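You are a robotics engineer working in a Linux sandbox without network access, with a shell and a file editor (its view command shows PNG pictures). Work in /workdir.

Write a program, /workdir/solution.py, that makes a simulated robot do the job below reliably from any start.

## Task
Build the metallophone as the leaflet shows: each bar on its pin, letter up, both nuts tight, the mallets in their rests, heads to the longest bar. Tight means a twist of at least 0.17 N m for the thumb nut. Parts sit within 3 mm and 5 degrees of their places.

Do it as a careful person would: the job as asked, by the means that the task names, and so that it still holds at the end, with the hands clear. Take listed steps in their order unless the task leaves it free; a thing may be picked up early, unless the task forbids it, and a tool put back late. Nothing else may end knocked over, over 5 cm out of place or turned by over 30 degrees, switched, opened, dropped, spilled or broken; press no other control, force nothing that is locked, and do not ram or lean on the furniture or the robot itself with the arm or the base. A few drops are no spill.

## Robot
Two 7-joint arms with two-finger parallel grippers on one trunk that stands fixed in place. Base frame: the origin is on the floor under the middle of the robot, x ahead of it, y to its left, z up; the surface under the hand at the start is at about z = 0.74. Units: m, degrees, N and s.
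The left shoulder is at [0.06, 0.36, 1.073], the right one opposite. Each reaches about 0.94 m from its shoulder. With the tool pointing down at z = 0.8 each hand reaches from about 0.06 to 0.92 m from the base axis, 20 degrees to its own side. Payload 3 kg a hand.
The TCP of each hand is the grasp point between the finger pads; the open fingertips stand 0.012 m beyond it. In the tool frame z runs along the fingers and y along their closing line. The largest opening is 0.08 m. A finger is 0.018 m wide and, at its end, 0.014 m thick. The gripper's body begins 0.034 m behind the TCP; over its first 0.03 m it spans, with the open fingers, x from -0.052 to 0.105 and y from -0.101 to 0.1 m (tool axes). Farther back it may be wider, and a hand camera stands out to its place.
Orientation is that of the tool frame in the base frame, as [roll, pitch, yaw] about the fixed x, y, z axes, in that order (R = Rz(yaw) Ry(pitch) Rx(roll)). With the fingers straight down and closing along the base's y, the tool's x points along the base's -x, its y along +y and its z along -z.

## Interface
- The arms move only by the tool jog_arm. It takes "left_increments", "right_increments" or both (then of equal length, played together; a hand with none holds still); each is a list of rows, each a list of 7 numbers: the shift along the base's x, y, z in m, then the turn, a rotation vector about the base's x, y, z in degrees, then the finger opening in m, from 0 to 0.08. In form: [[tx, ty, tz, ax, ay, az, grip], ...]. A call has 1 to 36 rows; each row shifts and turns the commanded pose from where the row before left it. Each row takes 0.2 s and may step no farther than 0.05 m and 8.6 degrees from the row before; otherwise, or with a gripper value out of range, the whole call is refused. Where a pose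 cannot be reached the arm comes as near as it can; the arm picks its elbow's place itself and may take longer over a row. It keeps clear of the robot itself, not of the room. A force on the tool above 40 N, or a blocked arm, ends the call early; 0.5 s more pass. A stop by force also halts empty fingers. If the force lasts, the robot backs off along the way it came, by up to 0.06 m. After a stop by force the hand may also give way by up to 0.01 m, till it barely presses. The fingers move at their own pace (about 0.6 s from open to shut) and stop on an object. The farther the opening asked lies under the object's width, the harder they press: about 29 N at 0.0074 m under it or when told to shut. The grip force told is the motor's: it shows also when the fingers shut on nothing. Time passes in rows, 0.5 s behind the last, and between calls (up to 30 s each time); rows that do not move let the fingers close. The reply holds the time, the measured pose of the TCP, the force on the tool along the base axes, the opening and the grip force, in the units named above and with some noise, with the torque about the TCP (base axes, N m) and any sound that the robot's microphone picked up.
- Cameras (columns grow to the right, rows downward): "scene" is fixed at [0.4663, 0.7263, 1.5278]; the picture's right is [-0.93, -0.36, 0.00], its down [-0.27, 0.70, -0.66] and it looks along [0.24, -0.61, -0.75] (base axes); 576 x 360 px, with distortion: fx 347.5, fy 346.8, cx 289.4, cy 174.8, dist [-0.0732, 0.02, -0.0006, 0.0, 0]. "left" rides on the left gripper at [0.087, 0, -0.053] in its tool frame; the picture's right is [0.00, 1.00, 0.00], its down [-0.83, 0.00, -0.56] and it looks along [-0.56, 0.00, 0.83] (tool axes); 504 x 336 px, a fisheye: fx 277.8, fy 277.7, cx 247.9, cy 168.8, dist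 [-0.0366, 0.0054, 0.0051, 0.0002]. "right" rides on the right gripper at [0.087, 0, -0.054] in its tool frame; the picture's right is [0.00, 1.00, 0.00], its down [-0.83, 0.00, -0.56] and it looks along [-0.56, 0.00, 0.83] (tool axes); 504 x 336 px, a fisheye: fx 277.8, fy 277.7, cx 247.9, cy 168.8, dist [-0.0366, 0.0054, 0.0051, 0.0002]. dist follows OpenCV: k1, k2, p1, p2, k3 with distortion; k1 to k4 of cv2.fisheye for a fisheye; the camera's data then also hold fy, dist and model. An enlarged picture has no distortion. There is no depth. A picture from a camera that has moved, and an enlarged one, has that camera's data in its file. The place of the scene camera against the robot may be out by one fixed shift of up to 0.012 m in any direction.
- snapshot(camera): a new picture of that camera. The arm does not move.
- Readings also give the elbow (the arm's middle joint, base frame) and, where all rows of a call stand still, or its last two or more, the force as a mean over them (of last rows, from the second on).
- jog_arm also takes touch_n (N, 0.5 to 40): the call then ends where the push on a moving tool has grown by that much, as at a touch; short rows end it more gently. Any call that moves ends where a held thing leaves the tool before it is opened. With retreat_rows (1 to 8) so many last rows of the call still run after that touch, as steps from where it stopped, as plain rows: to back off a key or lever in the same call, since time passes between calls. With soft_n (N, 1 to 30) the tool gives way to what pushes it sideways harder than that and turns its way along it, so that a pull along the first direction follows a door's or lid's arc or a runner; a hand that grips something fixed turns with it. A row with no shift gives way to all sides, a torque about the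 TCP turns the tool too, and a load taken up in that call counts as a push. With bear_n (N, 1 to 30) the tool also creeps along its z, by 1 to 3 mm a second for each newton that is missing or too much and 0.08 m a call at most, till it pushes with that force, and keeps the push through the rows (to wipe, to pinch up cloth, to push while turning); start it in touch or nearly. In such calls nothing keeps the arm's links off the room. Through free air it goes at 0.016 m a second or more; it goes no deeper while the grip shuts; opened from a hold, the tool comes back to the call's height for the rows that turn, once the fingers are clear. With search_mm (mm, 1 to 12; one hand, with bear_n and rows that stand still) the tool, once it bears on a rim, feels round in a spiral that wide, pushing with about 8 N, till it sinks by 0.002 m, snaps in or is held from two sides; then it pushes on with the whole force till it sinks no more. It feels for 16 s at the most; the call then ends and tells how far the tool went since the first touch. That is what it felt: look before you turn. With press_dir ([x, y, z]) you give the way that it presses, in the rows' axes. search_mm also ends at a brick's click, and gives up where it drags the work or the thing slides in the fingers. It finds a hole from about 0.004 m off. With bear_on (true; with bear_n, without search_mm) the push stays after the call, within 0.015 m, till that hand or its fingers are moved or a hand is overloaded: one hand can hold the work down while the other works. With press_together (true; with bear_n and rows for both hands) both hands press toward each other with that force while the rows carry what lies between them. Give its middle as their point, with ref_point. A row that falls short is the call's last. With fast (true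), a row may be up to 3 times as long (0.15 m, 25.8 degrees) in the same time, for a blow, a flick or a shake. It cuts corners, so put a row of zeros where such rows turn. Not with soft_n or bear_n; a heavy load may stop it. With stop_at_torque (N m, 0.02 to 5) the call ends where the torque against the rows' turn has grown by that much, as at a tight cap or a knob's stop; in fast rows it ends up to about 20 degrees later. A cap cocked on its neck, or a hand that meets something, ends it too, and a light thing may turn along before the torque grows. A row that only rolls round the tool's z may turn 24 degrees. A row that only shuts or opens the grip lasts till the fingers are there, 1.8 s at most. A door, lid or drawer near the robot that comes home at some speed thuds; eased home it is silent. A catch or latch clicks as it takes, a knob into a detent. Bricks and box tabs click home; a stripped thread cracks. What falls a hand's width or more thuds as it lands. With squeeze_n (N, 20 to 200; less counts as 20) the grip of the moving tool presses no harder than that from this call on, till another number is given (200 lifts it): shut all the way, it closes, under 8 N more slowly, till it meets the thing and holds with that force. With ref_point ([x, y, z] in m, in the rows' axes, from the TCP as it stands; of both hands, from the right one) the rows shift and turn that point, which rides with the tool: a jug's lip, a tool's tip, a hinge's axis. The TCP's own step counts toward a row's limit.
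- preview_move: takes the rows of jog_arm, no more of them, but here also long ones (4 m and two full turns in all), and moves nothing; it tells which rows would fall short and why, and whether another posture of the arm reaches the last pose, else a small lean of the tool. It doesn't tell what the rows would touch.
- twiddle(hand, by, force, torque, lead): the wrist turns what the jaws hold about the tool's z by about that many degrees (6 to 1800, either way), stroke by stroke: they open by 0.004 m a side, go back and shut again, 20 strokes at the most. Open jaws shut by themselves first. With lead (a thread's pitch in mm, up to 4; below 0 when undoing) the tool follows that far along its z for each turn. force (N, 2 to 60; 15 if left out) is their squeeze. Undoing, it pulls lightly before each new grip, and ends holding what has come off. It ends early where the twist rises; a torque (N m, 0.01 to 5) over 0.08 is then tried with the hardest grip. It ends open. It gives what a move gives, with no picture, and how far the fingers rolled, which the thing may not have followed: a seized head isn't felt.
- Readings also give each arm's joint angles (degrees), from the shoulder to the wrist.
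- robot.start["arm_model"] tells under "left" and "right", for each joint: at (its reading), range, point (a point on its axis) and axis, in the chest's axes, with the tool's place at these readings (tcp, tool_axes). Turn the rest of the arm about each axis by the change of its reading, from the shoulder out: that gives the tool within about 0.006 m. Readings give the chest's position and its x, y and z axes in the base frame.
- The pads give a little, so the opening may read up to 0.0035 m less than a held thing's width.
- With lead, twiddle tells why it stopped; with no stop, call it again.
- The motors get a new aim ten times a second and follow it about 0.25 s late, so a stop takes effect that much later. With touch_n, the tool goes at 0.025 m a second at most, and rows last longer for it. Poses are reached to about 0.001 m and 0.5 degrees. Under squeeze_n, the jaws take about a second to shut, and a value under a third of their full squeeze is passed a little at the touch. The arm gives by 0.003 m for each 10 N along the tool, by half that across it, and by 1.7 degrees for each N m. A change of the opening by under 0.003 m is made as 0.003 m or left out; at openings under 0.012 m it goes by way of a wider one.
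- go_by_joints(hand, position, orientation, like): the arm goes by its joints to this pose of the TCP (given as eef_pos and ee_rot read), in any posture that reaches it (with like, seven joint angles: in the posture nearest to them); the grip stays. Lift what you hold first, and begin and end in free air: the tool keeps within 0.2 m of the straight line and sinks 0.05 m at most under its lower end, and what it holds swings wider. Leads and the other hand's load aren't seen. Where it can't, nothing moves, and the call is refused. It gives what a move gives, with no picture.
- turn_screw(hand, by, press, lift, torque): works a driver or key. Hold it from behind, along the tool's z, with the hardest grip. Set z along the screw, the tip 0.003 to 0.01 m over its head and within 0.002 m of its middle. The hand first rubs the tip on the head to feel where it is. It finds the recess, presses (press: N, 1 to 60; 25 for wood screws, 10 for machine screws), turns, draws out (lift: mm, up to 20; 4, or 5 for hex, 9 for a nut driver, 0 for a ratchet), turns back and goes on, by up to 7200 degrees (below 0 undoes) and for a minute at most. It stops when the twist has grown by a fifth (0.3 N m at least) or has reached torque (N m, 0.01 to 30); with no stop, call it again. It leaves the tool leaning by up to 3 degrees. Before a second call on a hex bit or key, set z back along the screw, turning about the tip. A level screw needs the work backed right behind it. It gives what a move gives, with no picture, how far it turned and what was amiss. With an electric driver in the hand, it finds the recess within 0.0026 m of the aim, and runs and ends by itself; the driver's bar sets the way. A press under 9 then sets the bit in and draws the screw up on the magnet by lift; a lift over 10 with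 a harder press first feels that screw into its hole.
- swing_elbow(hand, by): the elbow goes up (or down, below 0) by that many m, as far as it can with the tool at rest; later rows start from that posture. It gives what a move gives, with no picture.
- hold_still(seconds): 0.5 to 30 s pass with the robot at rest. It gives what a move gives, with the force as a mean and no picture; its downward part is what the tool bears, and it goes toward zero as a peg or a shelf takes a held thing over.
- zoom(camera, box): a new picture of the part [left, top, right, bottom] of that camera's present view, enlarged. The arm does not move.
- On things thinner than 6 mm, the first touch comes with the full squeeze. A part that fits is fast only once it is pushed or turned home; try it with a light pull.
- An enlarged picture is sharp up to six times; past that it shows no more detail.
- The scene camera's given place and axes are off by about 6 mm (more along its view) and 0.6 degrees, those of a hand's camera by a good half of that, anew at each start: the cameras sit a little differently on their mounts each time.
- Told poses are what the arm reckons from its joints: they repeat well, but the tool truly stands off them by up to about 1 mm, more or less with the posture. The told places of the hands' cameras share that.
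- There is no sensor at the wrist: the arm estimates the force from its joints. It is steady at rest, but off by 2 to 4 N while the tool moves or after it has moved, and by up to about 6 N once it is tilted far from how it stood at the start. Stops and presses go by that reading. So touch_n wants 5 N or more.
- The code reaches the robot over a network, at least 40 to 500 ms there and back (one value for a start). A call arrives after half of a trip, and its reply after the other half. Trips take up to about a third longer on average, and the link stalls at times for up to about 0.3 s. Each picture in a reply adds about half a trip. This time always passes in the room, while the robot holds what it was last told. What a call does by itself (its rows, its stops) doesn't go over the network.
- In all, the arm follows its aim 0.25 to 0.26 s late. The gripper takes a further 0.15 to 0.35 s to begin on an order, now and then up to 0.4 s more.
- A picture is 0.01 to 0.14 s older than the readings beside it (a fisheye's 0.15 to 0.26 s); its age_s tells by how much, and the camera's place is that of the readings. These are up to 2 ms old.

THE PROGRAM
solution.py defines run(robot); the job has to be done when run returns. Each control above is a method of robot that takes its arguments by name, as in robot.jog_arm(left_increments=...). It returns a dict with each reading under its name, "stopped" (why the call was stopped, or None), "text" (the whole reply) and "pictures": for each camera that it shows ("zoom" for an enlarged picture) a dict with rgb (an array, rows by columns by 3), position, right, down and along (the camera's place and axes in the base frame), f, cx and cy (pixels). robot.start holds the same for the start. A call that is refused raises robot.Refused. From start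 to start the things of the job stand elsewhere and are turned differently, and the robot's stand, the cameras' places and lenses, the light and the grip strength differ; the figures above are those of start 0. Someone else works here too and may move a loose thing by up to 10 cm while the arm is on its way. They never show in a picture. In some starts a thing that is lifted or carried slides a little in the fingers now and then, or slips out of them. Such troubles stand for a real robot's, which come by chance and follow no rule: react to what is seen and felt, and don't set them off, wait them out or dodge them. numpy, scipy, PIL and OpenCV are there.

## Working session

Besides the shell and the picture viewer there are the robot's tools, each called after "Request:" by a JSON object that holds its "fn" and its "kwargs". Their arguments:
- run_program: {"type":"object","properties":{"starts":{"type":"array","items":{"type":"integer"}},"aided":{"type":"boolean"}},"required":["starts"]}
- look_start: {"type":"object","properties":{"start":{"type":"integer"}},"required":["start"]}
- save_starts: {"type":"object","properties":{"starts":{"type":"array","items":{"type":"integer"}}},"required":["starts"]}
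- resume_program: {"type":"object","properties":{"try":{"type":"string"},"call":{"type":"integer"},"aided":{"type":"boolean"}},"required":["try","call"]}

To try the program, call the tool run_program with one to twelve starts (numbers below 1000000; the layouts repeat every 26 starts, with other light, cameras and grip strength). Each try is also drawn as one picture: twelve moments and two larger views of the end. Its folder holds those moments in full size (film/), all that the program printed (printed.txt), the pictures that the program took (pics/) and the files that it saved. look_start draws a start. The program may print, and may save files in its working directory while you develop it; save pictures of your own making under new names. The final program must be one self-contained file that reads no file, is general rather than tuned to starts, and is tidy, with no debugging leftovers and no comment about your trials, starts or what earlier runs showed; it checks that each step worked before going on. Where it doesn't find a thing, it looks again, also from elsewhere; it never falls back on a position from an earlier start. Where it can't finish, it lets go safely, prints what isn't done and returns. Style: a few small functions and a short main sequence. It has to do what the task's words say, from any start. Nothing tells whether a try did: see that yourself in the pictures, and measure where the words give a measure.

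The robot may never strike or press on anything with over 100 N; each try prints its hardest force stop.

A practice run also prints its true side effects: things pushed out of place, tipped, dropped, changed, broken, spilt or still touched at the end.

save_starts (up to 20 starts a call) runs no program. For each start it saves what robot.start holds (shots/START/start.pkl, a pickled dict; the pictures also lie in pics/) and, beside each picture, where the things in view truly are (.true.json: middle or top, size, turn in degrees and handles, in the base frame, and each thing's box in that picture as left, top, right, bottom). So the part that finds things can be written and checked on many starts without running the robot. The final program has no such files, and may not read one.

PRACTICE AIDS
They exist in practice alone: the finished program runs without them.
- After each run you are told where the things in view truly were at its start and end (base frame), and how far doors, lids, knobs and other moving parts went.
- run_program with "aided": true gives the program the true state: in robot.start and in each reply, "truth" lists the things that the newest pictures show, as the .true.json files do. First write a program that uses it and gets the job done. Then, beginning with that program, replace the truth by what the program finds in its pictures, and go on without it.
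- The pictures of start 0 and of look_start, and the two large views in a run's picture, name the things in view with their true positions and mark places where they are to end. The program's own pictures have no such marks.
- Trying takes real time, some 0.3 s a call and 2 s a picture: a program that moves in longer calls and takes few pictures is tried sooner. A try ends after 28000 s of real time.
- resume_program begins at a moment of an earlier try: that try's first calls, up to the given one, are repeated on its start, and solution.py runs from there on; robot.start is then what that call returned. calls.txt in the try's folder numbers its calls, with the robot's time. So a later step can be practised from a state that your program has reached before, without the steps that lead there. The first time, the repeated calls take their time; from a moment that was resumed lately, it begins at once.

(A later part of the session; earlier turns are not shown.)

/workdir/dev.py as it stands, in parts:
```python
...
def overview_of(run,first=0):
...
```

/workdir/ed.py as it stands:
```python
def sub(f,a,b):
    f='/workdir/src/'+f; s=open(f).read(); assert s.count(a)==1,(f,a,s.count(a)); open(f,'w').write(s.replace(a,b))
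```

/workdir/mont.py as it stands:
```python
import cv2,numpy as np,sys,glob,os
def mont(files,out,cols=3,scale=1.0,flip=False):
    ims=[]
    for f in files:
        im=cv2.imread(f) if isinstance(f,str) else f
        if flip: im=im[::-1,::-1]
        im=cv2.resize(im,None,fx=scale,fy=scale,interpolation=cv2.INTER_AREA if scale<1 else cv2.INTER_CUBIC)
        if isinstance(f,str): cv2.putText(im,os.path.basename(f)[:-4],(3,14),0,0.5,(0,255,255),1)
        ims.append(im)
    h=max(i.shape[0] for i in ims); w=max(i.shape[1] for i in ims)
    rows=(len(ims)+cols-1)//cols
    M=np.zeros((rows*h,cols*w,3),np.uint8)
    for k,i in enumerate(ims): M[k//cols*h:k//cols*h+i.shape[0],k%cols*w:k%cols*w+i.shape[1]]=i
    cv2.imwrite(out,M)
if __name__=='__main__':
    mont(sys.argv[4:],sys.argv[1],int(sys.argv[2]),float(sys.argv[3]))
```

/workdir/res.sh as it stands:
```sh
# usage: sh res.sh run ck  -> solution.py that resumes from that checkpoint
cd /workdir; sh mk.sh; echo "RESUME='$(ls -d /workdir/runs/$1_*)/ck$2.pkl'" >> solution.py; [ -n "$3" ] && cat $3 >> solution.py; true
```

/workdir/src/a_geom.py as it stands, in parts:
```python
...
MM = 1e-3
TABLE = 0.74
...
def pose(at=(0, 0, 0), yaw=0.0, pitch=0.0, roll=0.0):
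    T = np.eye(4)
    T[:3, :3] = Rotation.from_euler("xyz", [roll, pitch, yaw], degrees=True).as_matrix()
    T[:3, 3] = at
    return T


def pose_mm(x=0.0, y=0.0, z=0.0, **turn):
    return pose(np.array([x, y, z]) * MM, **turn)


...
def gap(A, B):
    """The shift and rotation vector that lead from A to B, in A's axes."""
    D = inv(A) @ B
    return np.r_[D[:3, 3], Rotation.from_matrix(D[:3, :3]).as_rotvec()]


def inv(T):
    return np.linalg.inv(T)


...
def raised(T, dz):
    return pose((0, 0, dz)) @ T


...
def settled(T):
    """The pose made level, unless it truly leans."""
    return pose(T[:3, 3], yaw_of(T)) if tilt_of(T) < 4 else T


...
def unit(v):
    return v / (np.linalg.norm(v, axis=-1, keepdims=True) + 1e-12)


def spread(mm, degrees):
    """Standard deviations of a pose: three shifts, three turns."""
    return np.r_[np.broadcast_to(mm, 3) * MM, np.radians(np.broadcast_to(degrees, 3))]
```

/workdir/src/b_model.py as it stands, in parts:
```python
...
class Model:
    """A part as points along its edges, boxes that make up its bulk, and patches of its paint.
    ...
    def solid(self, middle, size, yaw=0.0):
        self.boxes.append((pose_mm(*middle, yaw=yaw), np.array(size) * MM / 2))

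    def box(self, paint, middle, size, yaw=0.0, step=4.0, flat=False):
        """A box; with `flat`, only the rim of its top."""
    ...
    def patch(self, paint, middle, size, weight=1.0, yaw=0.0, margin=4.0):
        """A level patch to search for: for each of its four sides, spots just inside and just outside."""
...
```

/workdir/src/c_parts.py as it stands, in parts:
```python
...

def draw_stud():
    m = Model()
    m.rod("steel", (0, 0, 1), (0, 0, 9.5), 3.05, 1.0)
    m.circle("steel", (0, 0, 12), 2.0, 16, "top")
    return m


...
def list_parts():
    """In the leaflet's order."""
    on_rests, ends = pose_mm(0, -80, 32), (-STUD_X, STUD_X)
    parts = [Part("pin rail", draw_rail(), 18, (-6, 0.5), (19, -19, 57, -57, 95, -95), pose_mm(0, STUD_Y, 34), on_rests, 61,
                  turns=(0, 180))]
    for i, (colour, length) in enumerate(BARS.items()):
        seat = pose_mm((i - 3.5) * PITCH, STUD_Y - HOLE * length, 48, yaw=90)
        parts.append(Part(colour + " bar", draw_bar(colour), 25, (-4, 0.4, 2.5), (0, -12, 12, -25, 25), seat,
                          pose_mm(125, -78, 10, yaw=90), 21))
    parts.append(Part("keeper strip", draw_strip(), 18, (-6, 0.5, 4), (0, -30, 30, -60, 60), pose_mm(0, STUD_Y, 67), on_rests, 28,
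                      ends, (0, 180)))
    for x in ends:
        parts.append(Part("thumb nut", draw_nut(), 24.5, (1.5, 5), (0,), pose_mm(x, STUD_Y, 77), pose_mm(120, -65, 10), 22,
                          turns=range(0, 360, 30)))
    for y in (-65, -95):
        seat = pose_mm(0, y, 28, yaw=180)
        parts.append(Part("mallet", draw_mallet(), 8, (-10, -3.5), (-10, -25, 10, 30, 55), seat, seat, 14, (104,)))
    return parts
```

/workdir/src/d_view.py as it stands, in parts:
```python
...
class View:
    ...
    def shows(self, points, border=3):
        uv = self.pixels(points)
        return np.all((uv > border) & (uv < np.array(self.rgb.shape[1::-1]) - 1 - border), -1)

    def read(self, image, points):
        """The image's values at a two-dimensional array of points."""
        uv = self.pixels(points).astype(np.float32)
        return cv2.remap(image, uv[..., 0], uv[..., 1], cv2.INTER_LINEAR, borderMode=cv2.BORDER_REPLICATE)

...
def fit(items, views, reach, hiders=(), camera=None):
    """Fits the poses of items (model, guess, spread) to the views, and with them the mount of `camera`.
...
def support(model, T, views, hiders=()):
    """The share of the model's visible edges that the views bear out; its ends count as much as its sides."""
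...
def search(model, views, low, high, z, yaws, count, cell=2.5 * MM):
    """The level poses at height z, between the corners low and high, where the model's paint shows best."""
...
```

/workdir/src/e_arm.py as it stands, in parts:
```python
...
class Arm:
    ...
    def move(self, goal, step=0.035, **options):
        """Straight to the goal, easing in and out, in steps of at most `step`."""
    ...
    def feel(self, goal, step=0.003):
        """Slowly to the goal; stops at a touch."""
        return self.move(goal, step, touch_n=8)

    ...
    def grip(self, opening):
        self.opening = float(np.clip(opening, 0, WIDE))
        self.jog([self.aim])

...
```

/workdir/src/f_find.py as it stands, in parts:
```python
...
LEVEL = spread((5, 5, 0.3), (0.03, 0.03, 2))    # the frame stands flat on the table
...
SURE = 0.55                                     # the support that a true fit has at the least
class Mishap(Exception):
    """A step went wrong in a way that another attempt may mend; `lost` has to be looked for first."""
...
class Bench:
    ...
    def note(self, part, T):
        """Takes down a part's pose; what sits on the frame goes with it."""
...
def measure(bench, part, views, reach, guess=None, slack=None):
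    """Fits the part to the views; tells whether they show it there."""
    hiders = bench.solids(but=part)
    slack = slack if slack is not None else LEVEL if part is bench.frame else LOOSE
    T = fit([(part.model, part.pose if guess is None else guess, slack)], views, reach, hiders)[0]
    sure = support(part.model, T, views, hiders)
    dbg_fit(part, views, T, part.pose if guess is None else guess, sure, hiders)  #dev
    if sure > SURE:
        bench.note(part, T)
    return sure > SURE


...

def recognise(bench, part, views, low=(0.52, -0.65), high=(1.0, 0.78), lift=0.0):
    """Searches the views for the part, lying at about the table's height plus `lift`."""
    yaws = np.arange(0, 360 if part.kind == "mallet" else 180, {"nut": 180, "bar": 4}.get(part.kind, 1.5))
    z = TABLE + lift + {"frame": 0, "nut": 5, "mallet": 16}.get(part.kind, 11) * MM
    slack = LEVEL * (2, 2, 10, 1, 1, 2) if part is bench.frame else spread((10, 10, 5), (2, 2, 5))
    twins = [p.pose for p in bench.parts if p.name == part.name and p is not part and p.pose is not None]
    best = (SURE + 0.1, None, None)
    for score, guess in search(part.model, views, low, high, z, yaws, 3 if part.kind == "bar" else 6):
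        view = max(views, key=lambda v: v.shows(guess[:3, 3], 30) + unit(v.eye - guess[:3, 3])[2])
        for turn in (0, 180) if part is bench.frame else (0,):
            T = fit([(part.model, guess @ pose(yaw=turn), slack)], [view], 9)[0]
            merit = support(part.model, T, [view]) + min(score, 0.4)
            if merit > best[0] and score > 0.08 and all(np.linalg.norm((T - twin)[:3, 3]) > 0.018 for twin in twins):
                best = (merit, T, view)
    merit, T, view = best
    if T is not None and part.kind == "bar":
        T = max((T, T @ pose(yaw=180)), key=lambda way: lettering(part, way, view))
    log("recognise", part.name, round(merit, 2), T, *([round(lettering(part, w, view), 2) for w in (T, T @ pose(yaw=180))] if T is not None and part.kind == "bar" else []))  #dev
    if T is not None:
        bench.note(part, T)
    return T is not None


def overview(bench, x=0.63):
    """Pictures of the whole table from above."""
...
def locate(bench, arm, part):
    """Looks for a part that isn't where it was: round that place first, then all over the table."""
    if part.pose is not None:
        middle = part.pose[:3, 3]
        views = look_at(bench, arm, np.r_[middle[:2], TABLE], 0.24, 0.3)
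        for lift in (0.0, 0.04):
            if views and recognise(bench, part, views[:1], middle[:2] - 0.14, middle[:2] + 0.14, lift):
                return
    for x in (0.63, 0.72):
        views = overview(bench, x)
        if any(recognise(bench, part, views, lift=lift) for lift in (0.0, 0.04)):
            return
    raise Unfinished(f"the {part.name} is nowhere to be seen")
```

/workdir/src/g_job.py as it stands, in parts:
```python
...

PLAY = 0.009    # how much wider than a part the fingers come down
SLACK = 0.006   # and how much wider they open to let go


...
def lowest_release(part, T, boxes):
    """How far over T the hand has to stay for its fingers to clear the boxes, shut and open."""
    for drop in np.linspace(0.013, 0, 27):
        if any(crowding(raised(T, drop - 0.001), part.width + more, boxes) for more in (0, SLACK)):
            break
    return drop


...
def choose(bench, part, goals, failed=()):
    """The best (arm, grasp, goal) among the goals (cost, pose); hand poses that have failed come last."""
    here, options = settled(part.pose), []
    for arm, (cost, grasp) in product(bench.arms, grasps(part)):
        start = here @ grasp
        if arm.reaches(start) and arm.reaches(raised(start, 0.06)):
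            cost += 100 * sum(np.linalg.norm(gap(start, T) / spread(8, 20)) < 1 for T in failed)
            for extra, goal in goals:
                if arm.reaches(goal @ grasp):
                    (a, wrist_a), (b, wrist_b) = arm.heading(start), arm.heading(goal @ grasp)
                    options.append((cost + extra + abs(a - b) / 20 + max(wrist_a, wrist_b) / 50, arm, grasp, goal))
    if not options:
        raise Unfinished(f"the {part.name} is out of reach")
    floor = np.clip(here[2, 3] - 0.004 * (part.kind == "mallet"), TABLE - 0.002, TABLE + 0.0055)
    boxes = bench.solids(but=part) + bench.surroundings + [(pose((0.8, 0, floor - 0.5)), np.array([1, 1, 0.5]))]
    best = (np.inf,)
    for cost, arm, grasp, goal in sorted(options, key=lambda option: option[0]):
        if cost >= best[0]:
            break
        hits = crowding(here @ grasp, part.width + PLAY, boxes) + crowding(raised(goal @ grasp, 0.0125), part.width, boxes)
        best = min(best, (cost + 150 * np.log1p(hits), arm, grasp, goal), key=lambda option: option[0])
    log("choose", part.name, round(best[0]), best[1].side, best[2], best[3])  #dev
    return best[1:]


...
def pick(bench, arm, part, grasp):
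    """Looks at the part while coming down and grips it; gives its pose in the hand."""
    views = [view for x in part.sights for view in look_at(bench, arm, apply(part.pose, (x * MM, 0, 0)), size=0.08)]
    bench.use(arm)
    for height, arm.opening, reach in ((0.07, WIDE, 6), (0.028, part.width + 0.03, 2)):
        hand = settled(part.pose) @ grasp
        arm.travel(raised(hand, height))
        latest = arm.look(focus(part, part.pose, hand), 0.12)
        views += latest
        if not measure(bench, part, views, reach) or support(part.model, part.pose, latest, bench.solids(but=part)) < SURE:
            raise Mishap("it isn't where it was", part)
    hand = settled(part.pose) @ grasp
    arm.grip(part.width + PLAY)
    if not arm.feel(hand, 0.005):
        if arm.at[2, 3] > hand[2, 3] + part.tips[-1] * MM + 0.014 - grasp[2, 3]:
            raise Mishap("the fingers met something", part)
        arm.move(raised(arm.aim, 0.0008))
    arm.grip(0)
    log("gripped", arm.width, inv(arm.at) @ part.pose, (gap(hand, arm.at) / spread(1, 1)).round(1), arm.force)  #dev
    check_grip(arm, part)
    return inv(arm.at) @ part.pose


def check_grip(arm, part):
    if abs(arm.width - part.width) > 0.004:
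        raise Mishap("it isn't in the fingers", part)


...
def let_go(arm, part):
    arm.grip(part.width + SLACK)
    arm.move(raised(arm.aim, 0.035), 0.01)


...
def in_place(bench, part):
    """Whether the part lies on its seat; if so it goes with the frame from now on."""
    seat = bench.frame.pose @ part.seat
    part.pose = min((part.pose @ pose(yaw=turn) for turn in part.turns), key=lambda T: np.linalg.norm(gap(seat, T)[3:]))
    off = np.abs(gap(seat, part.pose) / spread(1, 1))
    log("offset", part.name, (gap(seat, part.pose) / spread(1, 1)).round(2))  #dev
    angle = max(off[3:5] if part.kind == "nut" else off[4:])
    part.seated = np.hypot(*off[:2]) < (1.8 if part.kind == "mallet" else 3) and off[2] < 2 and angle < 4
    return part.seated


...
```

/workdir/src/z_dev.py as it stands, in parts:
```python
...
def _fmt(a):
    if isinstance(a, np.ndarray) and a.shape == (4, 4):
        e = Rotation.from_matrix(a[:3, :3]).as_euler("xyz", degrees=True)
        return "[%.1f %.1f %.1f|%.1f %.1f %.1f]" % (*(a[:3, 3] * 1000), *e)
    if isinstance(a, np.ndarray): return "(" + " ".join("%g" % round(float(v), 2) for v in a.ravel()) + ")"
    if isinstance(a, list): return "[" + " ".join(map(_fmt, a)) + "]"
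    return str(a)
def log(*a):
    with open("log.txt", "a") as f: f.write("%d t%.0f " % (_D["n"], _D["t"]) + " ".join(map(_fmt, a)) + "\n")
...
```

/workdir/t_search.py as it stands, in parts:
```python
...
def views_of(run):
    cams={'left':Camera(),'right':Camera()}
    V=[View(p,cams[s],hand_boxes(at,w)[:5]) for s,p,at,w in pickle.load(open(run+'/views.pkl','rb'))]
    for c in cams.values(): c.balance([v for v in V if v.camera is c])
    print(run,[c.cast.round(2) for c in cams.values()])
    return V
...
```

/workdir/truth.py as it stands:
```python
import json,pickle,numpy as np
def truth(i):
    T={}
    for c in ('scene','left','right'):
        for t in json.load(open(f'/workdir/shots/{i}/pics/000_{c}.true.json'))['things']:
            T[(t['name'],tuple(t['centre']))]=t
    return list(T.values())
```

```bash
cd /workdir && grep -v "recognise\|CHECK" runs/018_start19/log.txt | sed -n 3,62p | cut -c1-170
```

```text
55 t94 choose frame 1 left [0.0 1.3 34.0|0.0 0.0 -174.8] [680.0 75.1 740.0|0.0 0.0 -90.0]
61 t138   fit#1 frame 0.7 [735.3 77.9 738.9|-0.0 0.0 -84.0] d (0.3 -0.3 -0.1 -0 -0 -0.1) err (-0.7 -1.1 -0.6) tilt 0
66 t143   fit#2 frame 0.7 [735.2 78.0 738.9|0.0 0.0 -84.0] d (-0 -0.1 -0 0 -0 0.1) err (-0.8 -1 -0.6) tilt 0
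69 t148 gripped 0.0141 [0.1 1.6 -33.6|-0.1 -0.0 174.7] (0 -0.3 -0.4 -0.1 -0 0.1) (0.8 0.8 1.7)
77 t160   fit#3 frame 0.67 [679.8 75.1 739.6|-0.0 0.0 -90.1] d (-0.1 -0.2 -0.4 -0 0 -0.1) err (-0.2 -0.9 0.1) tilt 0
77 t160 ===== pin rail
77 t160 choose pin rail 19 left [-19.0 0.0 6.0|0.0 0.0 180.0] [751.8 75.0 773.6|-0.0 0.0 -90.1]
82 t166   fit#4 pin rail 0.89 [765.3 436.9 753.3|0.1 -0.2 -0.1] d (0.6 -0.7 -0.2 0.8 -0.5 -0.2) err (0.2 -1.1 -0.2) tilt 0
87 t170   fit#5 pin rail 0.93 [765.2 436.8 753.2|0.1 -0.3 -0.0] d (-0.1 -0.1 -0.1 -0.1 -0.1 0.1) err (0.1 -1.2 -0.3) tilt 0
90 t176 gripped 0.0179 [-18.9 0.2 -6.5|-0.0 -0.1 180.0] (-0.1 -0.2 0.4 -0.1 0.2 0) (2.1 0.4 0.6)
96 t184   fit#6 pin rail 0.89 [751.9 75.2 848.4|0.2 0.2 -89.8] d (0.3 -0.3 0.5 0.1 0.1 0.1) err (-0.1 0.1 -1.1) tilt 0
96 t184 held [-19.3 0.5 -6.0|0.1 -0.0 -179.9]
96 t184   fit#7 frame 0.6 [680.1 75.6 739.4|-0.0 0.0 -89.9] d (-0.4 0.3 -0.2 0 0 0.2) err (0.1 -0.5 -0.1) tilt 0
96 t184 align 0.66 (0.51 -0.21 75.01 0.16 0.18 0.07)
99 t186   fit#8 pin rail 0.92 [752.2 75.7 833.7|0.4 0.1 -89.8] d (0.2 -0.2 -0.3 0.1 -0.1 0.1) err (-0.9 -0.3 -0.8) tilt 0
99 t186 held [-19.5 0.7 -6.3|0.2 -0.1 -179.8]
99 t186   fit#9 frame 0.7 [679.8 75.1 739.3|-0.0 0.0 -89.9] d (0.4 -0.3 -0.2 0 0 -0) err (-0.2 -0.9 -0.2) tilt 0
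99 t186 align 0.74 (-0.5 0.36 60.41 0.36 0.07 0.06)
106 t220   fit#10 pin rail 0.86 [751.9 75.3 780.4|-0.2 -0.1 -90.0] d (-0.1 0.5 0.2 -0 -0.1 -0) err (-0.1 -0.7 -0.1) tilt 0
106 t220 held [-19.4 0.3 -6.0|0.1 -0.2 -179.9]
106 t220 lowered 6.5 (-0.05 0.04 7.16 -0.17 -0.1 -0.08) (0.9 -0.1 0.3)
111 t224   fit#11 frame 0.71 [679.8 75.7 739.3|0.0 0.0 -90.0] d (-0.6 -0 0 0 -0 -0.1) err (-0.2 -0.3 -0.2) tilt 0
111 t224   fit#12 pin rail 0.79 [751.6 75.4 773.6|-0.4 -0.1 -90.0] d (-0.1 -0.2 0.3 -0.4 -0.1 -0.1) err (-0.3 -0.6 0.1) tilt 0
111 t224 offset pin rail (0.33 -0.22 0.29 -0.37 -0.11 0.02)
111 t224 ===== red bar
111 t224 choose red bar 59 right [0.0 0.0 9.2|0.0 -12.0 0.0] [601.7 -49.2 749.3|0.0 -0.0 -0.0]
117 t239   fit#13 red bar 0.96 [844.8 -173.5 754.2|-0.6 -0.6 0.5] d (3.8 2.3 -0.6 0.2 -0.9 -0.1) err (-0.3 0.6 0.2) tilt 0
122 t243   fit#14 red bar 0.95 [844.7 -173.5 754.1|-0.3 -0.6 0.5] d (-0 0 -0.1 0.3 -0 0) err (-0.3 0.6 0.1) tilt 0
125 t248 gripped 0.0243 [-2.3 -0.7 -10.4|-0.2 11.3 0.3] (0.4 0.7 1.4 -0.1 0.1 -0.3) (1.3 -0.8 5.3)
126 t250 STOP jog_arm stopped in row 4 (right hand): the held thing left the tool; the commanded pose is now the measured one
126 t250 MISHAP red bar it isn't in the fingers
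131 t258 choose red bar 73 right [-12.0 0.0 9.2|0.0 -12.0 0.0] [601.7 -49.2 749.3|0.0 -0.0 -0.0]
135 t265   fit#15 red bar 0.96 [844.2 -172.9 754.4|1.4 -0.5 -0.5] d (0.2 1 -0.1 0 -0.8 -0.2) err (0.2 1 0.4) tilt 0
140 t269   fit#16 red bar 0.97 [844.2 -172.9 754.2|1.0 -0.4 -0.5] d (-0 -0 -0.1 -0.3 0 -0) err (0.2 1 0.2) tilt 0
143 t274 gripped 0.0243 [9.3 -1.3 -12.8|1.2 11.5 0.2] (0.6 1.3 1.3 -0.1 0.1 -0.2) (0.5 1.6 4.5)
149 t282   fit#17 red bar 0.39 [600.9 -49.1 778.0|-0.1 -0.1 1.0] d (-0.3 0.7 -0.7 -0.1 0.1 0.7) err (-0.1 -0.1 0) tilt 2
149 t282   fit#18 red bar 0.97 [600.7 -47.8 778.1|-0.2 0.3 -0.2] d (-0.5 2 -0.6 -0.1 0.4 -0.5) err (-0.3 1.2 0.1) tilt 2
149 t282 held [8.7 0.7 -13.2|0.9 11.9 -0.2]
151 t286 STOP jog_arm stopped in row 10 (right hand): the force on the tool changed by as much as was asked; the
156 t290   fit#19 frame 0.53 [681.1 76.5 739.4|0.0 0.0 -90.4] d (-0.7 1.3 0.1 -0 -0 -0.4) err (1.1 0.5 -0.1) tilt 0
156 t290   fit#20 red bar 0.95 [601.4 -50.3 750.3|0.5 0.1 -0.4] d (-0.3 -1.1 1 0.5 0.1 -0.3) err (-0.6 0.7 -0.7) tilt 0
156 t290 offset red bar (-108.91 -259.08 -36.99 0.47 0.12 -0.33)
156 t290 choose red bar 64 left [0.0 0.0 13.6|0.0 -12.0 0.0] [710.5 208.7 787.3|0.0 -0.0 -0.0]
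162 t308   fit#21 red bar 0.82 [601.2 -51.6 749.2|0.5 0.5 -0.1] d (-0.2 -1.3 -1 -0 0.4 0.3) err (-0.8 -0.6 -1.8) tilt 0
167 t312   fit#22 red bar 0.88 [601.3 -51.5 749.6|0.4 0.4 -0.0] d (0.1 0.1 0.4 -0 -0.1 0.1) err (-0.7 -0.5 -1.4) tilt 0
170 t317 gripped 0.0239 [-3.8 0.6 -14.9|0.4 12.5 -0.2] (0.9 -0.6 1.6 0 -0.1 0.2) (2.1 0.3 4)
176 t324   fit#23 red bar 0.95 [710.9 207.9 821.6|0.1 -0.2 -0.1] d (0.4 -0.6 -0 0 -0.1 0.2) err (-0.1 -0.1 -1.4) tilt 1
176 t324 held [-3.4 -0.0 -15.0|0.5 12.4 -0.0]
176 t324   fit#24 frame 0.83 [679.9 75.7 739.4|0.0 0.0 -90.1] d (0.1 0.1 0.2 -0 -0 -0) err (-0.1 -0.3 -0.1) tilt 0
176 t324   fit#25 pin rail 0.66 [751.9 75.5 773.7|-0.4 -0.1 -90.0] d (-0.3 0.2 -0 0 -0 0) err (0 -0.5 0.2) tilt 0
176 t324 align 0.75 (-0.01 -0.74 33.88 0.2 -0.59 -0.08)
179 t326   fit#26 red bar 0.96 [710.7 208.9 808.7|-0.1 -0.1 -0.0] d (-0.1 0.1 0.2 -0 -0.4 0) err (-0.3 -0.1 -1.3) tilt 1
179 t326 held [-3.4 0.1 -14.8|0.5 12.0 -0.0]
179 t326   fit#27 frame 0.79 [679.6 76.0 739.6|-0.0 0.0 -90.1] d (-0.3 -0.3 0.2 -0 -0 -0) err (-0.4 -0 0.1) tilt 0
179 t326   fit#28 pin rail 0.8 [751.7 75.8 773.9|-0.4 -0.1 -90.1] d (-0 0 -0 0 -0 -0) err (-0.2 -0.1 0.4) tilt 0
179 t326 align 0.16 (0.03 -0.05 20.86 -0 -0.5 0.03)
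182 t330   fit#29 red bar 0.98 [711.1 208.5 787.7|-0.3 0.4 -0.1] d (0.3 0 -0.2 0 0.2 0) err (0.2 -0.4 -1.3) tilt 1
182 t330 held [-3.2 0.1 -15.0|0.5 12.1 0.0]
182 t330 lowered 0.0 (0.62 -0.36 -0.19 -0.2 0.07 0.01) (1.4 -0.2 1)
187 t335   fit#30 frame 0.74 [679.9 75.7 739.7|-0.0 -0.0 -90.0] d (0.3 0.2 0.1 -0 -0 0.1) err (-0.1 -0.3 0.2) tilt 0
```

```bash
cd /workdir && grep -n "=====\|MISHAP\|STOP\|TEXT\|gripped\|lowered\|offset\|END" runs/018_start19/log.txt | sed -n 18,200p | cut -d: -f2- | cut -c1-150
```

```text
216 t363 lowered 9.5 (-0.37 0.11 10.24 0.23 0.1 0.1) (0.7 0.3 0.2)
221 t368 offset orange bar (-0.54 0.54 -0.29 0.09 0.13 0.45)
221 t368 ===== yellow bar
233 t382 gripped 0.0243 [-3.8 1.1 -11.2|0.6 11.9 0.1] (1.8 -1.1 2.2 -0.1 -0.3 -0) (3.1 -1.1 4.5)
245 t393 lowered 8.0 (-0.01 -0.17 8.12 0.25 -0.11 0.3) (-0.9 0.2 1.3)
250 t398 offset yellow bar (0.09 0.01 -0.44 -0.14 -0.21 1.24)
250 t398 ===== green bar
263 t424 gripped 0.0243 [-2.3 0.5 -9.3|-0.3 11.4 -0.1] (0.4 -0.5 0.3 -0.1 0.1 0.1) (2.4 -1.9 1.9)
275 t436 lowered 6.0 (-0.18 -0.15 6 -0.12 -0.36 -0.24) (1.8 -0.3 1.4)
280 t441 offset green bar (0.17 0.55 0.36 -0.12 -0.74 -0.2)
280 t441 ===== teal bar
293 t466 gripped 0.0243 [-2.1 0.1 -9.0|-1.2 11.8 -0.2] (0.2 -0.1 0 0.1 -0.1 0.2) (2.1 0.4 0.1)
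305 t478 lowered 10.0 (0.1 -0.16 9.96 -0.03 -0.03 -0.02) (1.5 -1.2 -0.1)
310 t484 offset teal bar (0.83 0.92 0.39 0.04 -0.38 0.57)
310 t484 ===== blue bar
323 t508 gripped 0.0243 [0.0 -0.5 -9.4|0.0 -0.2 0.0] (-0 0.5 1.4 0.2 -0 -0) (0.8 0.3 3.7)
332 t517 MISHAP blue bar the frame isn't where it was
368 t587 STOP jog_arm stopped in row 9 (right hand): the force on the tool changed by as much as was asked; the 
370 t589 gripped 0.0243 [11.6 -0.4 -10.4|-0.4 -0.5 0.1] (0.4 0.4 2.4 0 -0 -0.1) (0.1 0.2 0.7)
382 t600 lowered 8.0 (0.08 -0.39 8.28 0.15 0.12 -0.22) (-0.1 0.2 1.3)
387 t605 offset blue bar (0.58 0.95 1.27 0.28 -0.71 -0.09)
387 t605 ===== purple bar
400 t630 gripped 0.0243 [8.9 1.2 -13.4|0.8 12.0 0.1] (0.9 -1.2 1.9 -0.1 -0.1 -0.1) (2.1 -1.7 6)
412 t642 lowered 10.0 (-0.38 -0.03 10.55 -0.25 -0.11 0.32) (0.6 0 -0.6)
417 t647 offset purple bar (0.65 1.24 0.3 -0.15 -0.09 -0.19)
417 t647 ===== white bar
430 t673 gripped 0.0243 [-2.4 0.4 -9.0|-0.5 11.4 0.1] (0.5 -0.4 -0 -0 0.1 -0.1) (0.8 0.9 2.3)
442 t684 lowered 10.0 (-0.35 -0.01 10.27 -0.04 0.09 0.16) (2.6 1.1 3.3)
447 t690 offset white bar (0.34 0.63 2.01 0.02 -0.17 0.54)
457 t716 STOP jog_arm stopped in row 7 (left hand): the force on the tool changed by as much as was asked; the c
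457 t716 MISHAP white bar the fingers met something
471 t732 MISHAP white bar it isn't where it was
481 t754 MISHAP white bar it isn't where it was
490 t775 MISHAP white bar it isn't where it was
498 t789 MISHAP white bar it isn't where it was
506 t800 MISHAP white bar it isn't where it was
519 t815 MISHAP white bar it isn't where it was
529 t837 MISHAP white bar it isn't where it was
537 t853 MISHAP white bar it isn't where it was
541 t857 END real 414
```

```bash
cd /workdir && grep -n "^33[0-9] \|^4[4-7][0-9] " runs/018_start19/log.txt | cut -d: -f2- | cut -c1-150; cat > show.py <<'EOF'
import sys,glob,cv2,numpy as np
d=glob.glob(f'/workdir/runs/{sys.argv[1]}_*')[0]; ims=[]
for k in sys.argv[2:]:
    im=cv2.imread(f'{d}/fit{int(k.rstrip("wz")):03d}.jpg')
    im=im[:,-504:] if k.endswith('z') else im[:,:504] if k.endswith('w') else im
    cv2.putText(im:=im.copy(),k,(4,495),0,0.7,(255,255,0),2); ims+= [im[:,i:i+504] for i in range(0,im.shape[1],504)]
while len(ims)%3 and len(ims)>3: ims.append(ims[0]*0)
cv2.imwrite('/workdir/tmp/m.png',np.vstack([np.hstack(ims[i:i+3]) for i in range(0,len(ims),3)]))
EOF
```

```text
332 t517   fit#84 blue bar 0.89 [720.5 21.2 809.5|-0.2 0.4 -0.2] d (-0.2 0.4 0.3 -0 -0.1 0) err (-0.5 1.3 0.5) tilt 1
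332 t517 held [-0.1 0.8 -8.9|-0.0 -0.2 0.1]
332 t517   fit#85 frame 0.54 [681.2 77.7 739.8|0.0 -0.0 -90.8] d (0.3 0.8 -0 -0 0 -0.4) err (1.2 0.7 0.3) tilt 0
332 t517   fit#86 frame 0.55 [680.0 78.0 739.9|0.0 -0.0 -90.4] d (0 -0.4 -0 -0 0 -0) err (-0 1 0.4) tilt 0
332 t517 MISHAP blue bar the frame isn't where it was
442 t684   fit#118 white bar 0.85 [722.5 -54.4 798.5|-0.2 0.4 -0.3] d (0.1 -0.2 -0.1 0 0 0) err (0.5 0.6 -0.5) tilt 1
442 t684 held [-2.5 0.5 -9.6|-0.5 11.2 0.0]
442 t684 lowered 10.0 (-0.35 -0.01 10.27 -0.04 0.09 0.16) (2.6 1.1 3.3)
447 t690   fit#119 frame 0.55 [681.8 78.3 739.6|0.0 -0.0 -90.5] d (0.1 -0.3 0 0 -0 0.1) err (1.8 1.3 0.1) tilt 0
447 t690   fit#120 white bar 0.74 [723.7 -54.4 789.7|0.0 -0.2 0.0] d (0.2 0.6 2 0 -0.2 0.6) err (1.7 0.6 1.7) tilt 0
447 t690 offset white bar (0.34 0.63 2.01 0.02 -0.17 0.54)
447 t690 choose white bar 244 left [0.0 0.0 8.0|0.0 0.0 0.0] [723.3 -55.0 787.7|-0.0 -0.0 -0.5]
451 t709   fit#121 white bar 0.88 [722.1 -55.7 787.3|-0.1 0.2 0.5] d (-1.6 -1.3 -2.3 -0.1 0.3 0.5) err (0.1 -0.7 -0.7) tilt 0
455 t712   fit#122 white bar 0.97 [722.0 -55.6 787.1|-0.3 0.3 0.5] d (-0.1 0.1 -0.3 -0.2 0.1 -0) err (0 -0.5 -0.9) tilt 0
457 t716 STOP jog_arm stopped in row 7 (left hand): the force on the tool changed by as much as was asked; the c
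457 t716 MISHAP white bar the fingers met something
462 t721 recognise white bar 0.85 [717.2 -58.3 752.3|0.1 0.4 0.7] 0.09 0.04
462 t721 choose white bar 585 left [0.0 0.0 12.4|0.0 0.0 0.0] [723.3 -55.0 787.7|-0.0 -0.0 -0.5]
466 t728   fit#123 white bar 0.6 [712.6 -58.5 757.6|0.1 0.3 0.6] d (-4.7 -0.1 5.4 0 -0.1 -0.1) err (-9.4 -3.5 -30.4) tilt 0
471 t732   fit#124 white bar 0.55 [713.2 -58.5 758.0|0.1 0.6 0.9] d (0.7 -0.1 0.4 -0 0.3 0.3) err (-8.8 -3.5 -30) tilt 0
471 t732 MISHAP white bar it isn't where it was
476 t737 recognise white bar 0.74 [718.6 -55.1 750.7|0.0 0.0 -2.7] 0.07 0.03
476 t737 choose white bar 582 right [0.0 0.0 12.4|0.0 0.0 180.0] [723.3 -55.0 787.7|-0.0 -0.0 -0.5]
```

```bash
cd /workdir && python3 show.py 018 86 119w 120z 14
```

```text
(no output)
```

View /workdir/tmp/m.png

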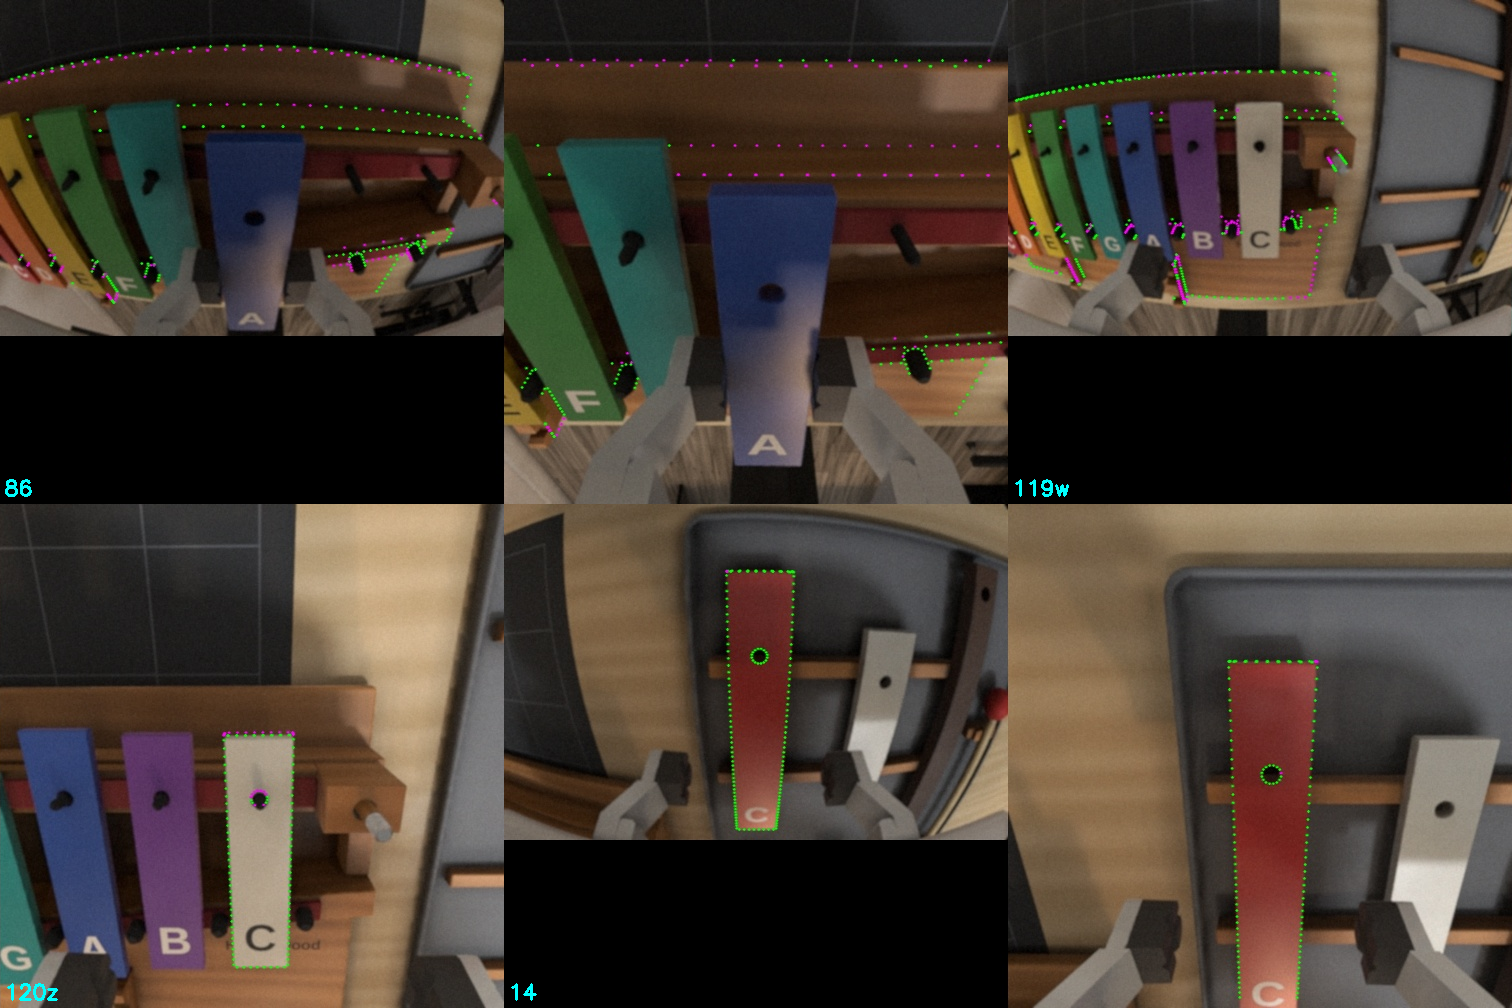

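```bash
cd /workdir && python3 - <<'EOF'
from ed import sub
sub('c_parts.py','''def draw_stud():''','''def draw_tray():
    m = Model()
    m.box("grey", (0, 0, 5), (385, 215, 10), step=10, flat=True)
    m.boxes.clear()
    m.solid((0, 0, 2.2), (385, 215, 4.4))
    for side in (-1, 1):
        m.solid((side * 189, 0, 6), (7, 215, 12))
        m.solid((0, side * 104, 6), (385, 7, 12))
    m.patch("grey", (0, 0, 8), (385, 215), margin=9)
    return m


def draw_stud():''')
EOF
cat > t1.py <<'EOF'
from t_search import *
import dev
m=draw_tray()
for run in sorted(glob.glob('runs/01[123]_start*')):
    i=int(run.split('start')[1]); V=views_of(run) if '013' not in run else overview_of(run)
    print(i,[ (t['centre'][:2],t['yaw'],t['size']) for t in truth(i) if 'tray' in t['name']])
    for sc,P in search(m,V,(0.52,-0.65),(1.0,0.78),TABLE,np.arange(0,180,1.5),4):
        v=max(V,key=lambda v: v.shows(P[:3, 3], 30) + unit(v.eye - P[:3, 3])[2])
        Q=fit([(m,P,LEVEL*(2,2,10,1,1,2))],[v],9)[0]
        print('   ',round(float(sc),2),dev._fmt(Q),round(support(m,Q,[v]),2))
EOF
python3 t1.py
```

```text
runs/011_start13 [array([ 0.01, -0.04,  0.33]), array([-0.05,  0.  ,  0.39])]
13 [([0.771, -0.345], -91.0, [0.215, 0.385, 0.018])]
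    0.61 [777.5 -342.7 740.1|0.0 -0.0 178.8] 0.5
    0.39 [687.5 -340.0 740.0|0.0 0.0 178.5] 0.0
    0.38 [770.4 300.3 740.0|0.0 -0.0 179.9] 0.95
    0.35 [826.0 -342.6 740.1|-0.0 -0.0 177.7] 0.26
runs/012_start0 [array([ 0.01, -0.05, -0.06]), array([-0.01, -0.01,  0.12])]
0 [([0.747, -0.237], -89.0, [0.215, 0.385, 0.018])]
    0.63 [743.7 -235.5 740.0|-0.0 0.0 1.6] 0.82
    0.38 [662.5 -238.8 740.0|0.0 0.0 2.0] 0.79
    0.37 [777.7 -234.5 740.0|0.0 0.0 1.6] 0.49
    0.36 [697.5 -236.7 740.0|-0.0 0.0 1.5] 0.85
runs/012_start16 [array([ 0.03, -0.01,  0.14]), array([-0.03,  0.04,  0.15])]
16 [([0.763, -0.185], -89.0, [0.215, 0.385, 0.018])]
    0.54 [777.2 307.9 740.1|0.0 0.0 -0.4] 0.58
    0.43 [765.1 -185.3 740.0|0.0 -0.0 1.3] 0.8
    0.37 [705.0 308.4 740.0|0.0 0.0 -0.4] 0.8
    0.37 [738.3 308.1 740.0|0.0 0.0 -0.4] 0.44
runs/012_start17 [array([-0.02,  0.04,  0.  ]), array([-0.07,  0.12,  0.17])]
17 [([0.774, -0.143], -90.0, [0.215, 0.385, 0.018])]
    0.37 [763.6 497.6 740.0|0.0 0.0 0.6] 0.73
    0.28 [781.7 -142.6 740.1|0.0 0.0 -0.3] 0.59
    0.27 [764.2 425.0 740.0|0.0 -0.0 -0.3] 0.62
    0.26 [764.0 462.5 740.0|0.0 -0.0 -179.7] 0.59
runs/012_start23 [array([-0.06,  0.09,  0.34]), array([-0.08,  0.11,  0.39])]
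23 [([0.756, -0.295], -96.0, [0.215, 0.385, 0.018])]
    0.51 [756.1 -299.0 740.0|0.0 0.0 174.1] 0.82
    0.35 [765.8 -216.7 739.9|-0.0 -0.0 171.8] 0.2
    0.3 [687.3 -291.8 740.0|0.0 -0.0 174.0] 0.94
    0.3 [717.4 -295.0 740.0|-0.0 0.0 174.1] 0.73
runs/012_start5 [array([-0.01, -0.06, -0.13]), array([-0.02, -0.04,  0.12])]
5 [([0.765, -0.243], -90.0, [0.215, 0.385, 0.018])]
    0.54 [766.0 -243.0 740.0|-0.0 0.0 -0.2] 0.9
    0.48 [764.6 398.3 740.1|0.0 0.0 -0.3] 0.67
    0.33 [675.0 -242.5 740.0|-0.0 -0.0 -0.3] 0.94
    0.32 [800.3 -239.6 740.0|-0.0 0.0 0.9] 0.29
19 [([0.765, 0.403], -90.0, [0.215, 0.385, 0.018])]
    0.56 [754.8 -252.7 740.0|0.0 0.0 0.4] 0.39
    0.43 [769.0 398.8 740.1|-0.0 0.0 -0.3] 0.79
    0.36 [804.8 -254.2 740.1|0.0 0.0 -0.4] 0.27
    0.35 [667.5 -253.3 740.0|0.0 0.0 0.4] 0.32
```

```bash
cd /workdir && python3 - <<'EOF'
from ed import sub
import re
s=open('src/c_parts.py').read(); s=s[:s.index('def draw_tray')]+s[s.index('def draw_stud'):]; open('src/c_parts.py','w').write(s)
sub('c_parts.py','25, (-4, 0.4, 2.5), (0, -12, 12, -25, 25)','25, (-1, 0.4, 2.5), (0, -12, 12, -25, 25)')
sub('c_parts.py','24.5, (1.5, 5), (0,)','24.5, (1.5, 8.5), (0,)')
sub('c_parts.py','pose_mm(125, -78, 10, yaw=90), 21))','pose_mm(125, -78, 10, yaw=90), 20))')
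sub('f_find.py','''    if sure > SURE:
        bench.note(part, T)
    return sure > SURE
''','''    if sure < SURE - 0.13 * (part is bench.frame):      # much of the frame is wood on wood
        return False
    bench.note(part, T)
    return True
''')
sub('f_find.py','''high=(1.0, 0.78), lift=0.0):
    """Searches the views for the part, lying at about the table's height plus `lift`."""''','''high=(1.0, 0.78), lifts=(0,)):
    """Searches the views for the part, lying about one of `lifts` (mm) higher than it does on a tray."""''')
sub('f_find.py','''    z = TABLE + lift + {"frame": 0, "nut": 5, "mallet": 16}.get(part.kind, 11) * MM
    slack = LEVEL * (2, 2, 10, 1, 1, 2) if part is bench.frame else spread((10, 10, 5), (2, 2, 5))
''','''    heights = [TABLE] if part is bench.frame else TABLE + (np.array(lifts) + {"nut": 5, "mallet": 16}.get(part.kind, 11)) * MM
    slack = LEVEL * (2, 2, 10, 1, 1, 2) if part is bench.frame else spread((10, 10, 5), (2, 2, 5)) * len(lifts)
''')
sub('f_find.py','''in search(part.model, views, low, high, z, yaws, 3 if part.kind == "bar" else 6):''','''in [found for z in heights for found in search(part.model, views, low, high, z, yaws, 4)]:''')
sub('f_find.py','''        for lift in (0.0, 0.04):
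            if views and recognise(bench, part, views[:1], middle[:2] - 0.14, middle[:2] + 0.14, lift):
                return
    for x in (0.63, 0.72):
        views = overview(bench, x)
        if any(recognise(bench, part, views, lift=lift) for lift in (0.0, 0.04)):
            return
''','''        if views and recognise(bench, part, views[:1], middle[:2] - 0.14, middle[:2] + 0.14, lifts):
            return
    for x in (0.63, 0.72):
        if recognise(bench, part, overview(bench, x), lifts=lifts):
            return
''')
sub('f_find.py','''    if part.pose is not None:
        middle = part.pose''','''    lifts = (0, 22, 44)
    if part.pose is not None:
        middle = part.pose''')
sub('g_job.py','''PLAY = 0.009    # how much wider than a part the fingers come down
SLACK = 0.006   # and how much wider they open to let go
''','''PLAY = 0.0055   # how much wider than a part the fingers come down, and open to let go
''')
sub('g_job.py','for more in (0, SLACK))','for more in (0, PLAY))')
sub('g_job.py','arm.grip(part.width + SLACK)','arm.grip(part.width + PLAY)')
sub('g_job.py','''    arm.grip(part.width + PLAY)
    if not arm.feel(hand, 0.005):
        if arm.at[2, 3] > hand[2, 3] + part.tips[-1] * MM + 0.014 - grasp[2, 3]:
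            raise Mishap("the fingers met something", part)
        arm.move(raised(arm.aim, 0.0008))
    arm.grip(0)
''','''    arm.grip(part.width + PLAY)
    arm.feel(hand, 0.005)
    if arm.at[2, 3] > hand[2, 3] + 0.001:
        log("blocked", (gap(hand, arm.at) / spread(1, 1)).round(1), arm.force)  #dev
        if (inv(settled(part.pose)) @ arm.at)[2, 3] > (part.tips[-1] + 14) * MM:
            raise Mishap("the fingers met something", part)
        arm.move(raised(hand, arm.at[2, 3] + 0.001 - hand[2, 3]))
    arm.grip(0)
''')
sub('g_job.py','''    check_grip(arm, part)
    return inv(arm.at) @ part.pose


''','''    check_grip(arm, part)
    held, planned = inv(arm.at) @ part.pose, inv(grasp)
    return pose((held - planned)[:3, 3] * (1, 0, 1)) @ planned


''')
sub('g_job.py','''        cost += 100 * sum(''','''        cost += 100 * sum(''') if 0 else None
sub('g_job.py','''            cost += 100 * sum(np.linalg.norm(gap(start, T) / spread(8, 20)) < 1 for T in failed)
''','''            cost += 100 * sum(np.linalg.norm(gap(start, T) / spread(8, 20)) < 1 for T in failed)
            cost += 30 * abs(start[1, 1]) * (part.kind == "nut")        # along a tray there is more room than across it
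''')
sub('g_job.py','off[2] < 2 and angle < 4','off[2] < 3 and angle < 4')
sub('c_parts.py','turns=range(0, 360, 30)','turns=range(0, 360, 30)')
EOF
sh res.sh 018 417
```

```text
(no output)
```

Request:
{"fn": "resume_program", "kwargs": {"try": "018_start19", "call": 417, "aided": true}}

```text
start 19: the program ran to its end; ended at 864 s after 176 calls; force stops 0; side effects: none; picture: runs/019_start19/film.png
truly, at the start (base frame, m): metallophone frame middle [0.736, 0.079, 0.784], turned -84.0 degrees; pin rail middle [0.765, 0.438, 0.77], turned 0.0 degrees; keeper strip middle [0.754, -0.287, 0.759], turned 1.0 degrees; red tone bar middle [0.845, -0.174, 0.757], turned -89.0 degrees; orange tone bar middle [0.673, 0.385, 0.757], turned -90.0 degrees; yellow tone bar middle [0.858, 0.327, 0.757], turned -90.0 degrees; green tone bar middle [0.66, -0.235, 0.757], turned -89.0 degrees; teal tone bar middle [0.858, 0.385, 0.757], turned -90.0 degrees; blue tone bar middle [0.659, -0.177, 0.757], turned -89.0 degrees; purple tone bar middle [0.673, 0.327, 0.757], turned -90.0 degrees; white tone bar middle [0.845, -0.232, 0.757], turned -89.0 degrees; mallet middle [0.765, 0.483, 0.758], turned 180.0 degrees; mallet middle [0.754, -0.332, 0.758], turned -179.0 degrees; thumb nut middle [0.608, 0.481, 0.751], turned 180.0 degrees; thumb nut middle [0.597, -0.332, 0.751], turned -179.0 degrees; pin rail tray middle [0.765, 0.403, 0.749], turned -90.0 degrees
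truly, at the end (base frame, m): metallophone frame middle [0.68, 0.077, 0.784], turned -90.0 degrees; pin rail middle [0.752, 0.078, 0.79], turned -90.0 degrees; keeper strip middle [0.753, -0.29, 0.759], turned 1.0 degrees; red tone bar middle [0.711, 0.211, 0.791], turned -89.0 degrees; orange tone bar middle [0.713, 0.173, 0.791], turned -91.0 degrees; yellow tone bar middle [0.716, 0.135, 0.791], turned -89.0 degrees; green tone bar middle [0.717, 0.096, 0.791], turned -90.0 degrees; teal tone bar middle [0.719, 0.059, 0.791], turned -90.0 degrees; blue tone bar middle [0.721, 0.021, 0.791], turned -90.0 degrees; purple tone bar middle [0.722, -0.017, 0.791], turned -90.0 degrees; white tone bar middle [0.723, -0.056, 0.791], turned -90.0 degrees; mallet middle [0.766, 0.49, 0.758], turned -180.0 degrees; mallet middle [0.753, -0.336, 0.758], turned -179.0 degrees; thumb nut middle [0.609, 0.487, 0.751], turned -180.0 degrees; thumb nut middle [0.596, -0.334, 0.751], turned -180.0 degrees; keeper tray middle [0.753, -0.255, 0.749], turned -90.0 degrees
Not done: the keeper strip isn't in its place
```

```bash
cd /workdir && grep -v "CHECK" runs/019_start19/log.txt | sed -n 14,42p | cut -c1-170
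```

```text
439 t681   fit#116 pin rail 0.79 [753.4 78.2 773.8|-0.4 -0.1 -90.5] d (-0.2 0.1 -0 -0 0 0) err (1.5 0.2 0.3) tilt 0
439 t681 align 0.13 (-0.18 0.08 19.69 -0.24 -0.08 -0.07)
442 t684   fit#117 white bar 1.0 [723.0 -54.5 795.4|-0.4 0.3 -0.7] d (0 0.3 -0.3 -0 0 -0.1) err (-0 0.5 -0.6) tilt 1
442 t684 held [-3.4 1.0 -12.9|-0.2 11.5 -0.4]
442 t684 lowered 7.0 (0.01 -0.03 7.21 -0.27 -0.06 -0.12) (2 0.6 2.3)
447 t689   fit#118 frame 0.57 [681.9 78.4 739.6|0.0 -0.0 -90.6] d (-0.3 -0.1 0 0 -0 0.1) err (1.9 1.4 0.1) tilt 0
447 t689   fit#119 white bar 0.75 [724.3 -54.5 789.7|-0.2 -0.2 -0.7] d (1.1 0.9 2.1 -0.2 -0.2 0) err (1.3 1.5 1.7) tilt 0
447 t689 offset white bar (1 0.49 2.04 -0.23 -0.17 -0.1)
447 t689 ===== keeper strip
447 t689 choose keeper strip 47 right [-60.0 0.0 6.0|0.0 0.0 180.0] [753.9 77.7 806.7|-0.0 0.0 89.4]
457 t703   fit#120 keeper strip 0.66 [753.0 -289.7 753.8|-0.4 0.0 0.3] d (-0.5 -1.9 2.1 -0.1 -0.1 -0.1) err (0 0.3 -0.2) tilt 0
457 t703 MISHAP keeper strip it isn't where it was
461 t708 recognise keeper strip 0.7 [777.4 -290.2 749.0|0.1 -0.1 0.0]
461 t708 choose keeper strip 87 right [-30.0 0.0 13.7|0.0 12.0 180.0] [753.9 77.7 806.7|-0.0 0.0 89.4]
471 t717   fit#121 keeper strip 0.28 [776.6 -289.7 752.8|0.3 -0.8 0.4] d (-0.8 0.5 3.8 0.2 -0.7 0.4) err (23.5 0.3 -1.2) tilt 0
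471 t717 MISHAP keeper strip it isn't where it was
475 t722 recognise keeper strip 0.86 [750.2 -290.1 761.9|-0.0 1.9 0.2]
475 t722 choose keeper strip 37 right [-30.0 0.0 7.2|0.0 12.0 180.0] [753.9 77.7 806.7|-0.0 0.0 89.4]
485 t732   fit#122 keeper strip 0.47 [755.7 -289.6 755.0|-0.2 1.2 0.5] d (5.7 0.4 -6.7 -0.2 -0.7 0.3) err (2.8 0.4 1) tilt 0
485 t732 MISHAP keeper strip it isn't where it was
489 t737 recognise keeper strip 0.76 [795.7 -289.9 750.6|0.1 0.2 0.0]
489 t737 choose keeper strip 87 right [-30.0 0.0 13.7|0.0 12.0 180.0] [753.9 77.7 806.7|-0.0 0.0 89.4]
499 t746   fit#123 keeper strip 0.27 [796.0 -289.6 750.5|-0.1 -1.1 0.2] d (0.3 0.3 -0.1 -0.2 -1.3 0.2) err (42.9 0.5 -3.5) tilt 0
499 t746 MISHAP keeper strip it isn't where it was
503 t750 recognise keeper strip 0.75 [752.5 -289.6 747.4|-0.0 -1.2 180.0]
503 t750 choose keeper strip 90 right [0.0 0.0 14.2|0.0 22.0 180.0] [753.9 77.7 806.7|-0.0 0.0 89.4]
513 t766   fit#124 keeper strip 0.55 [753.5 -289.6 753.6|0.2 -0.0 -179.6] d (-0.9 0 6.2 0.2 1.2 0.4) err (0.5 0.4 -0.4) tilt 0
513 t766 MISHAP keeper strip it isn't where it was
517 t771 recognise keeper strip 1.17 [746.5 -289.0 744.6|-0.0 0.1 0.1]
```

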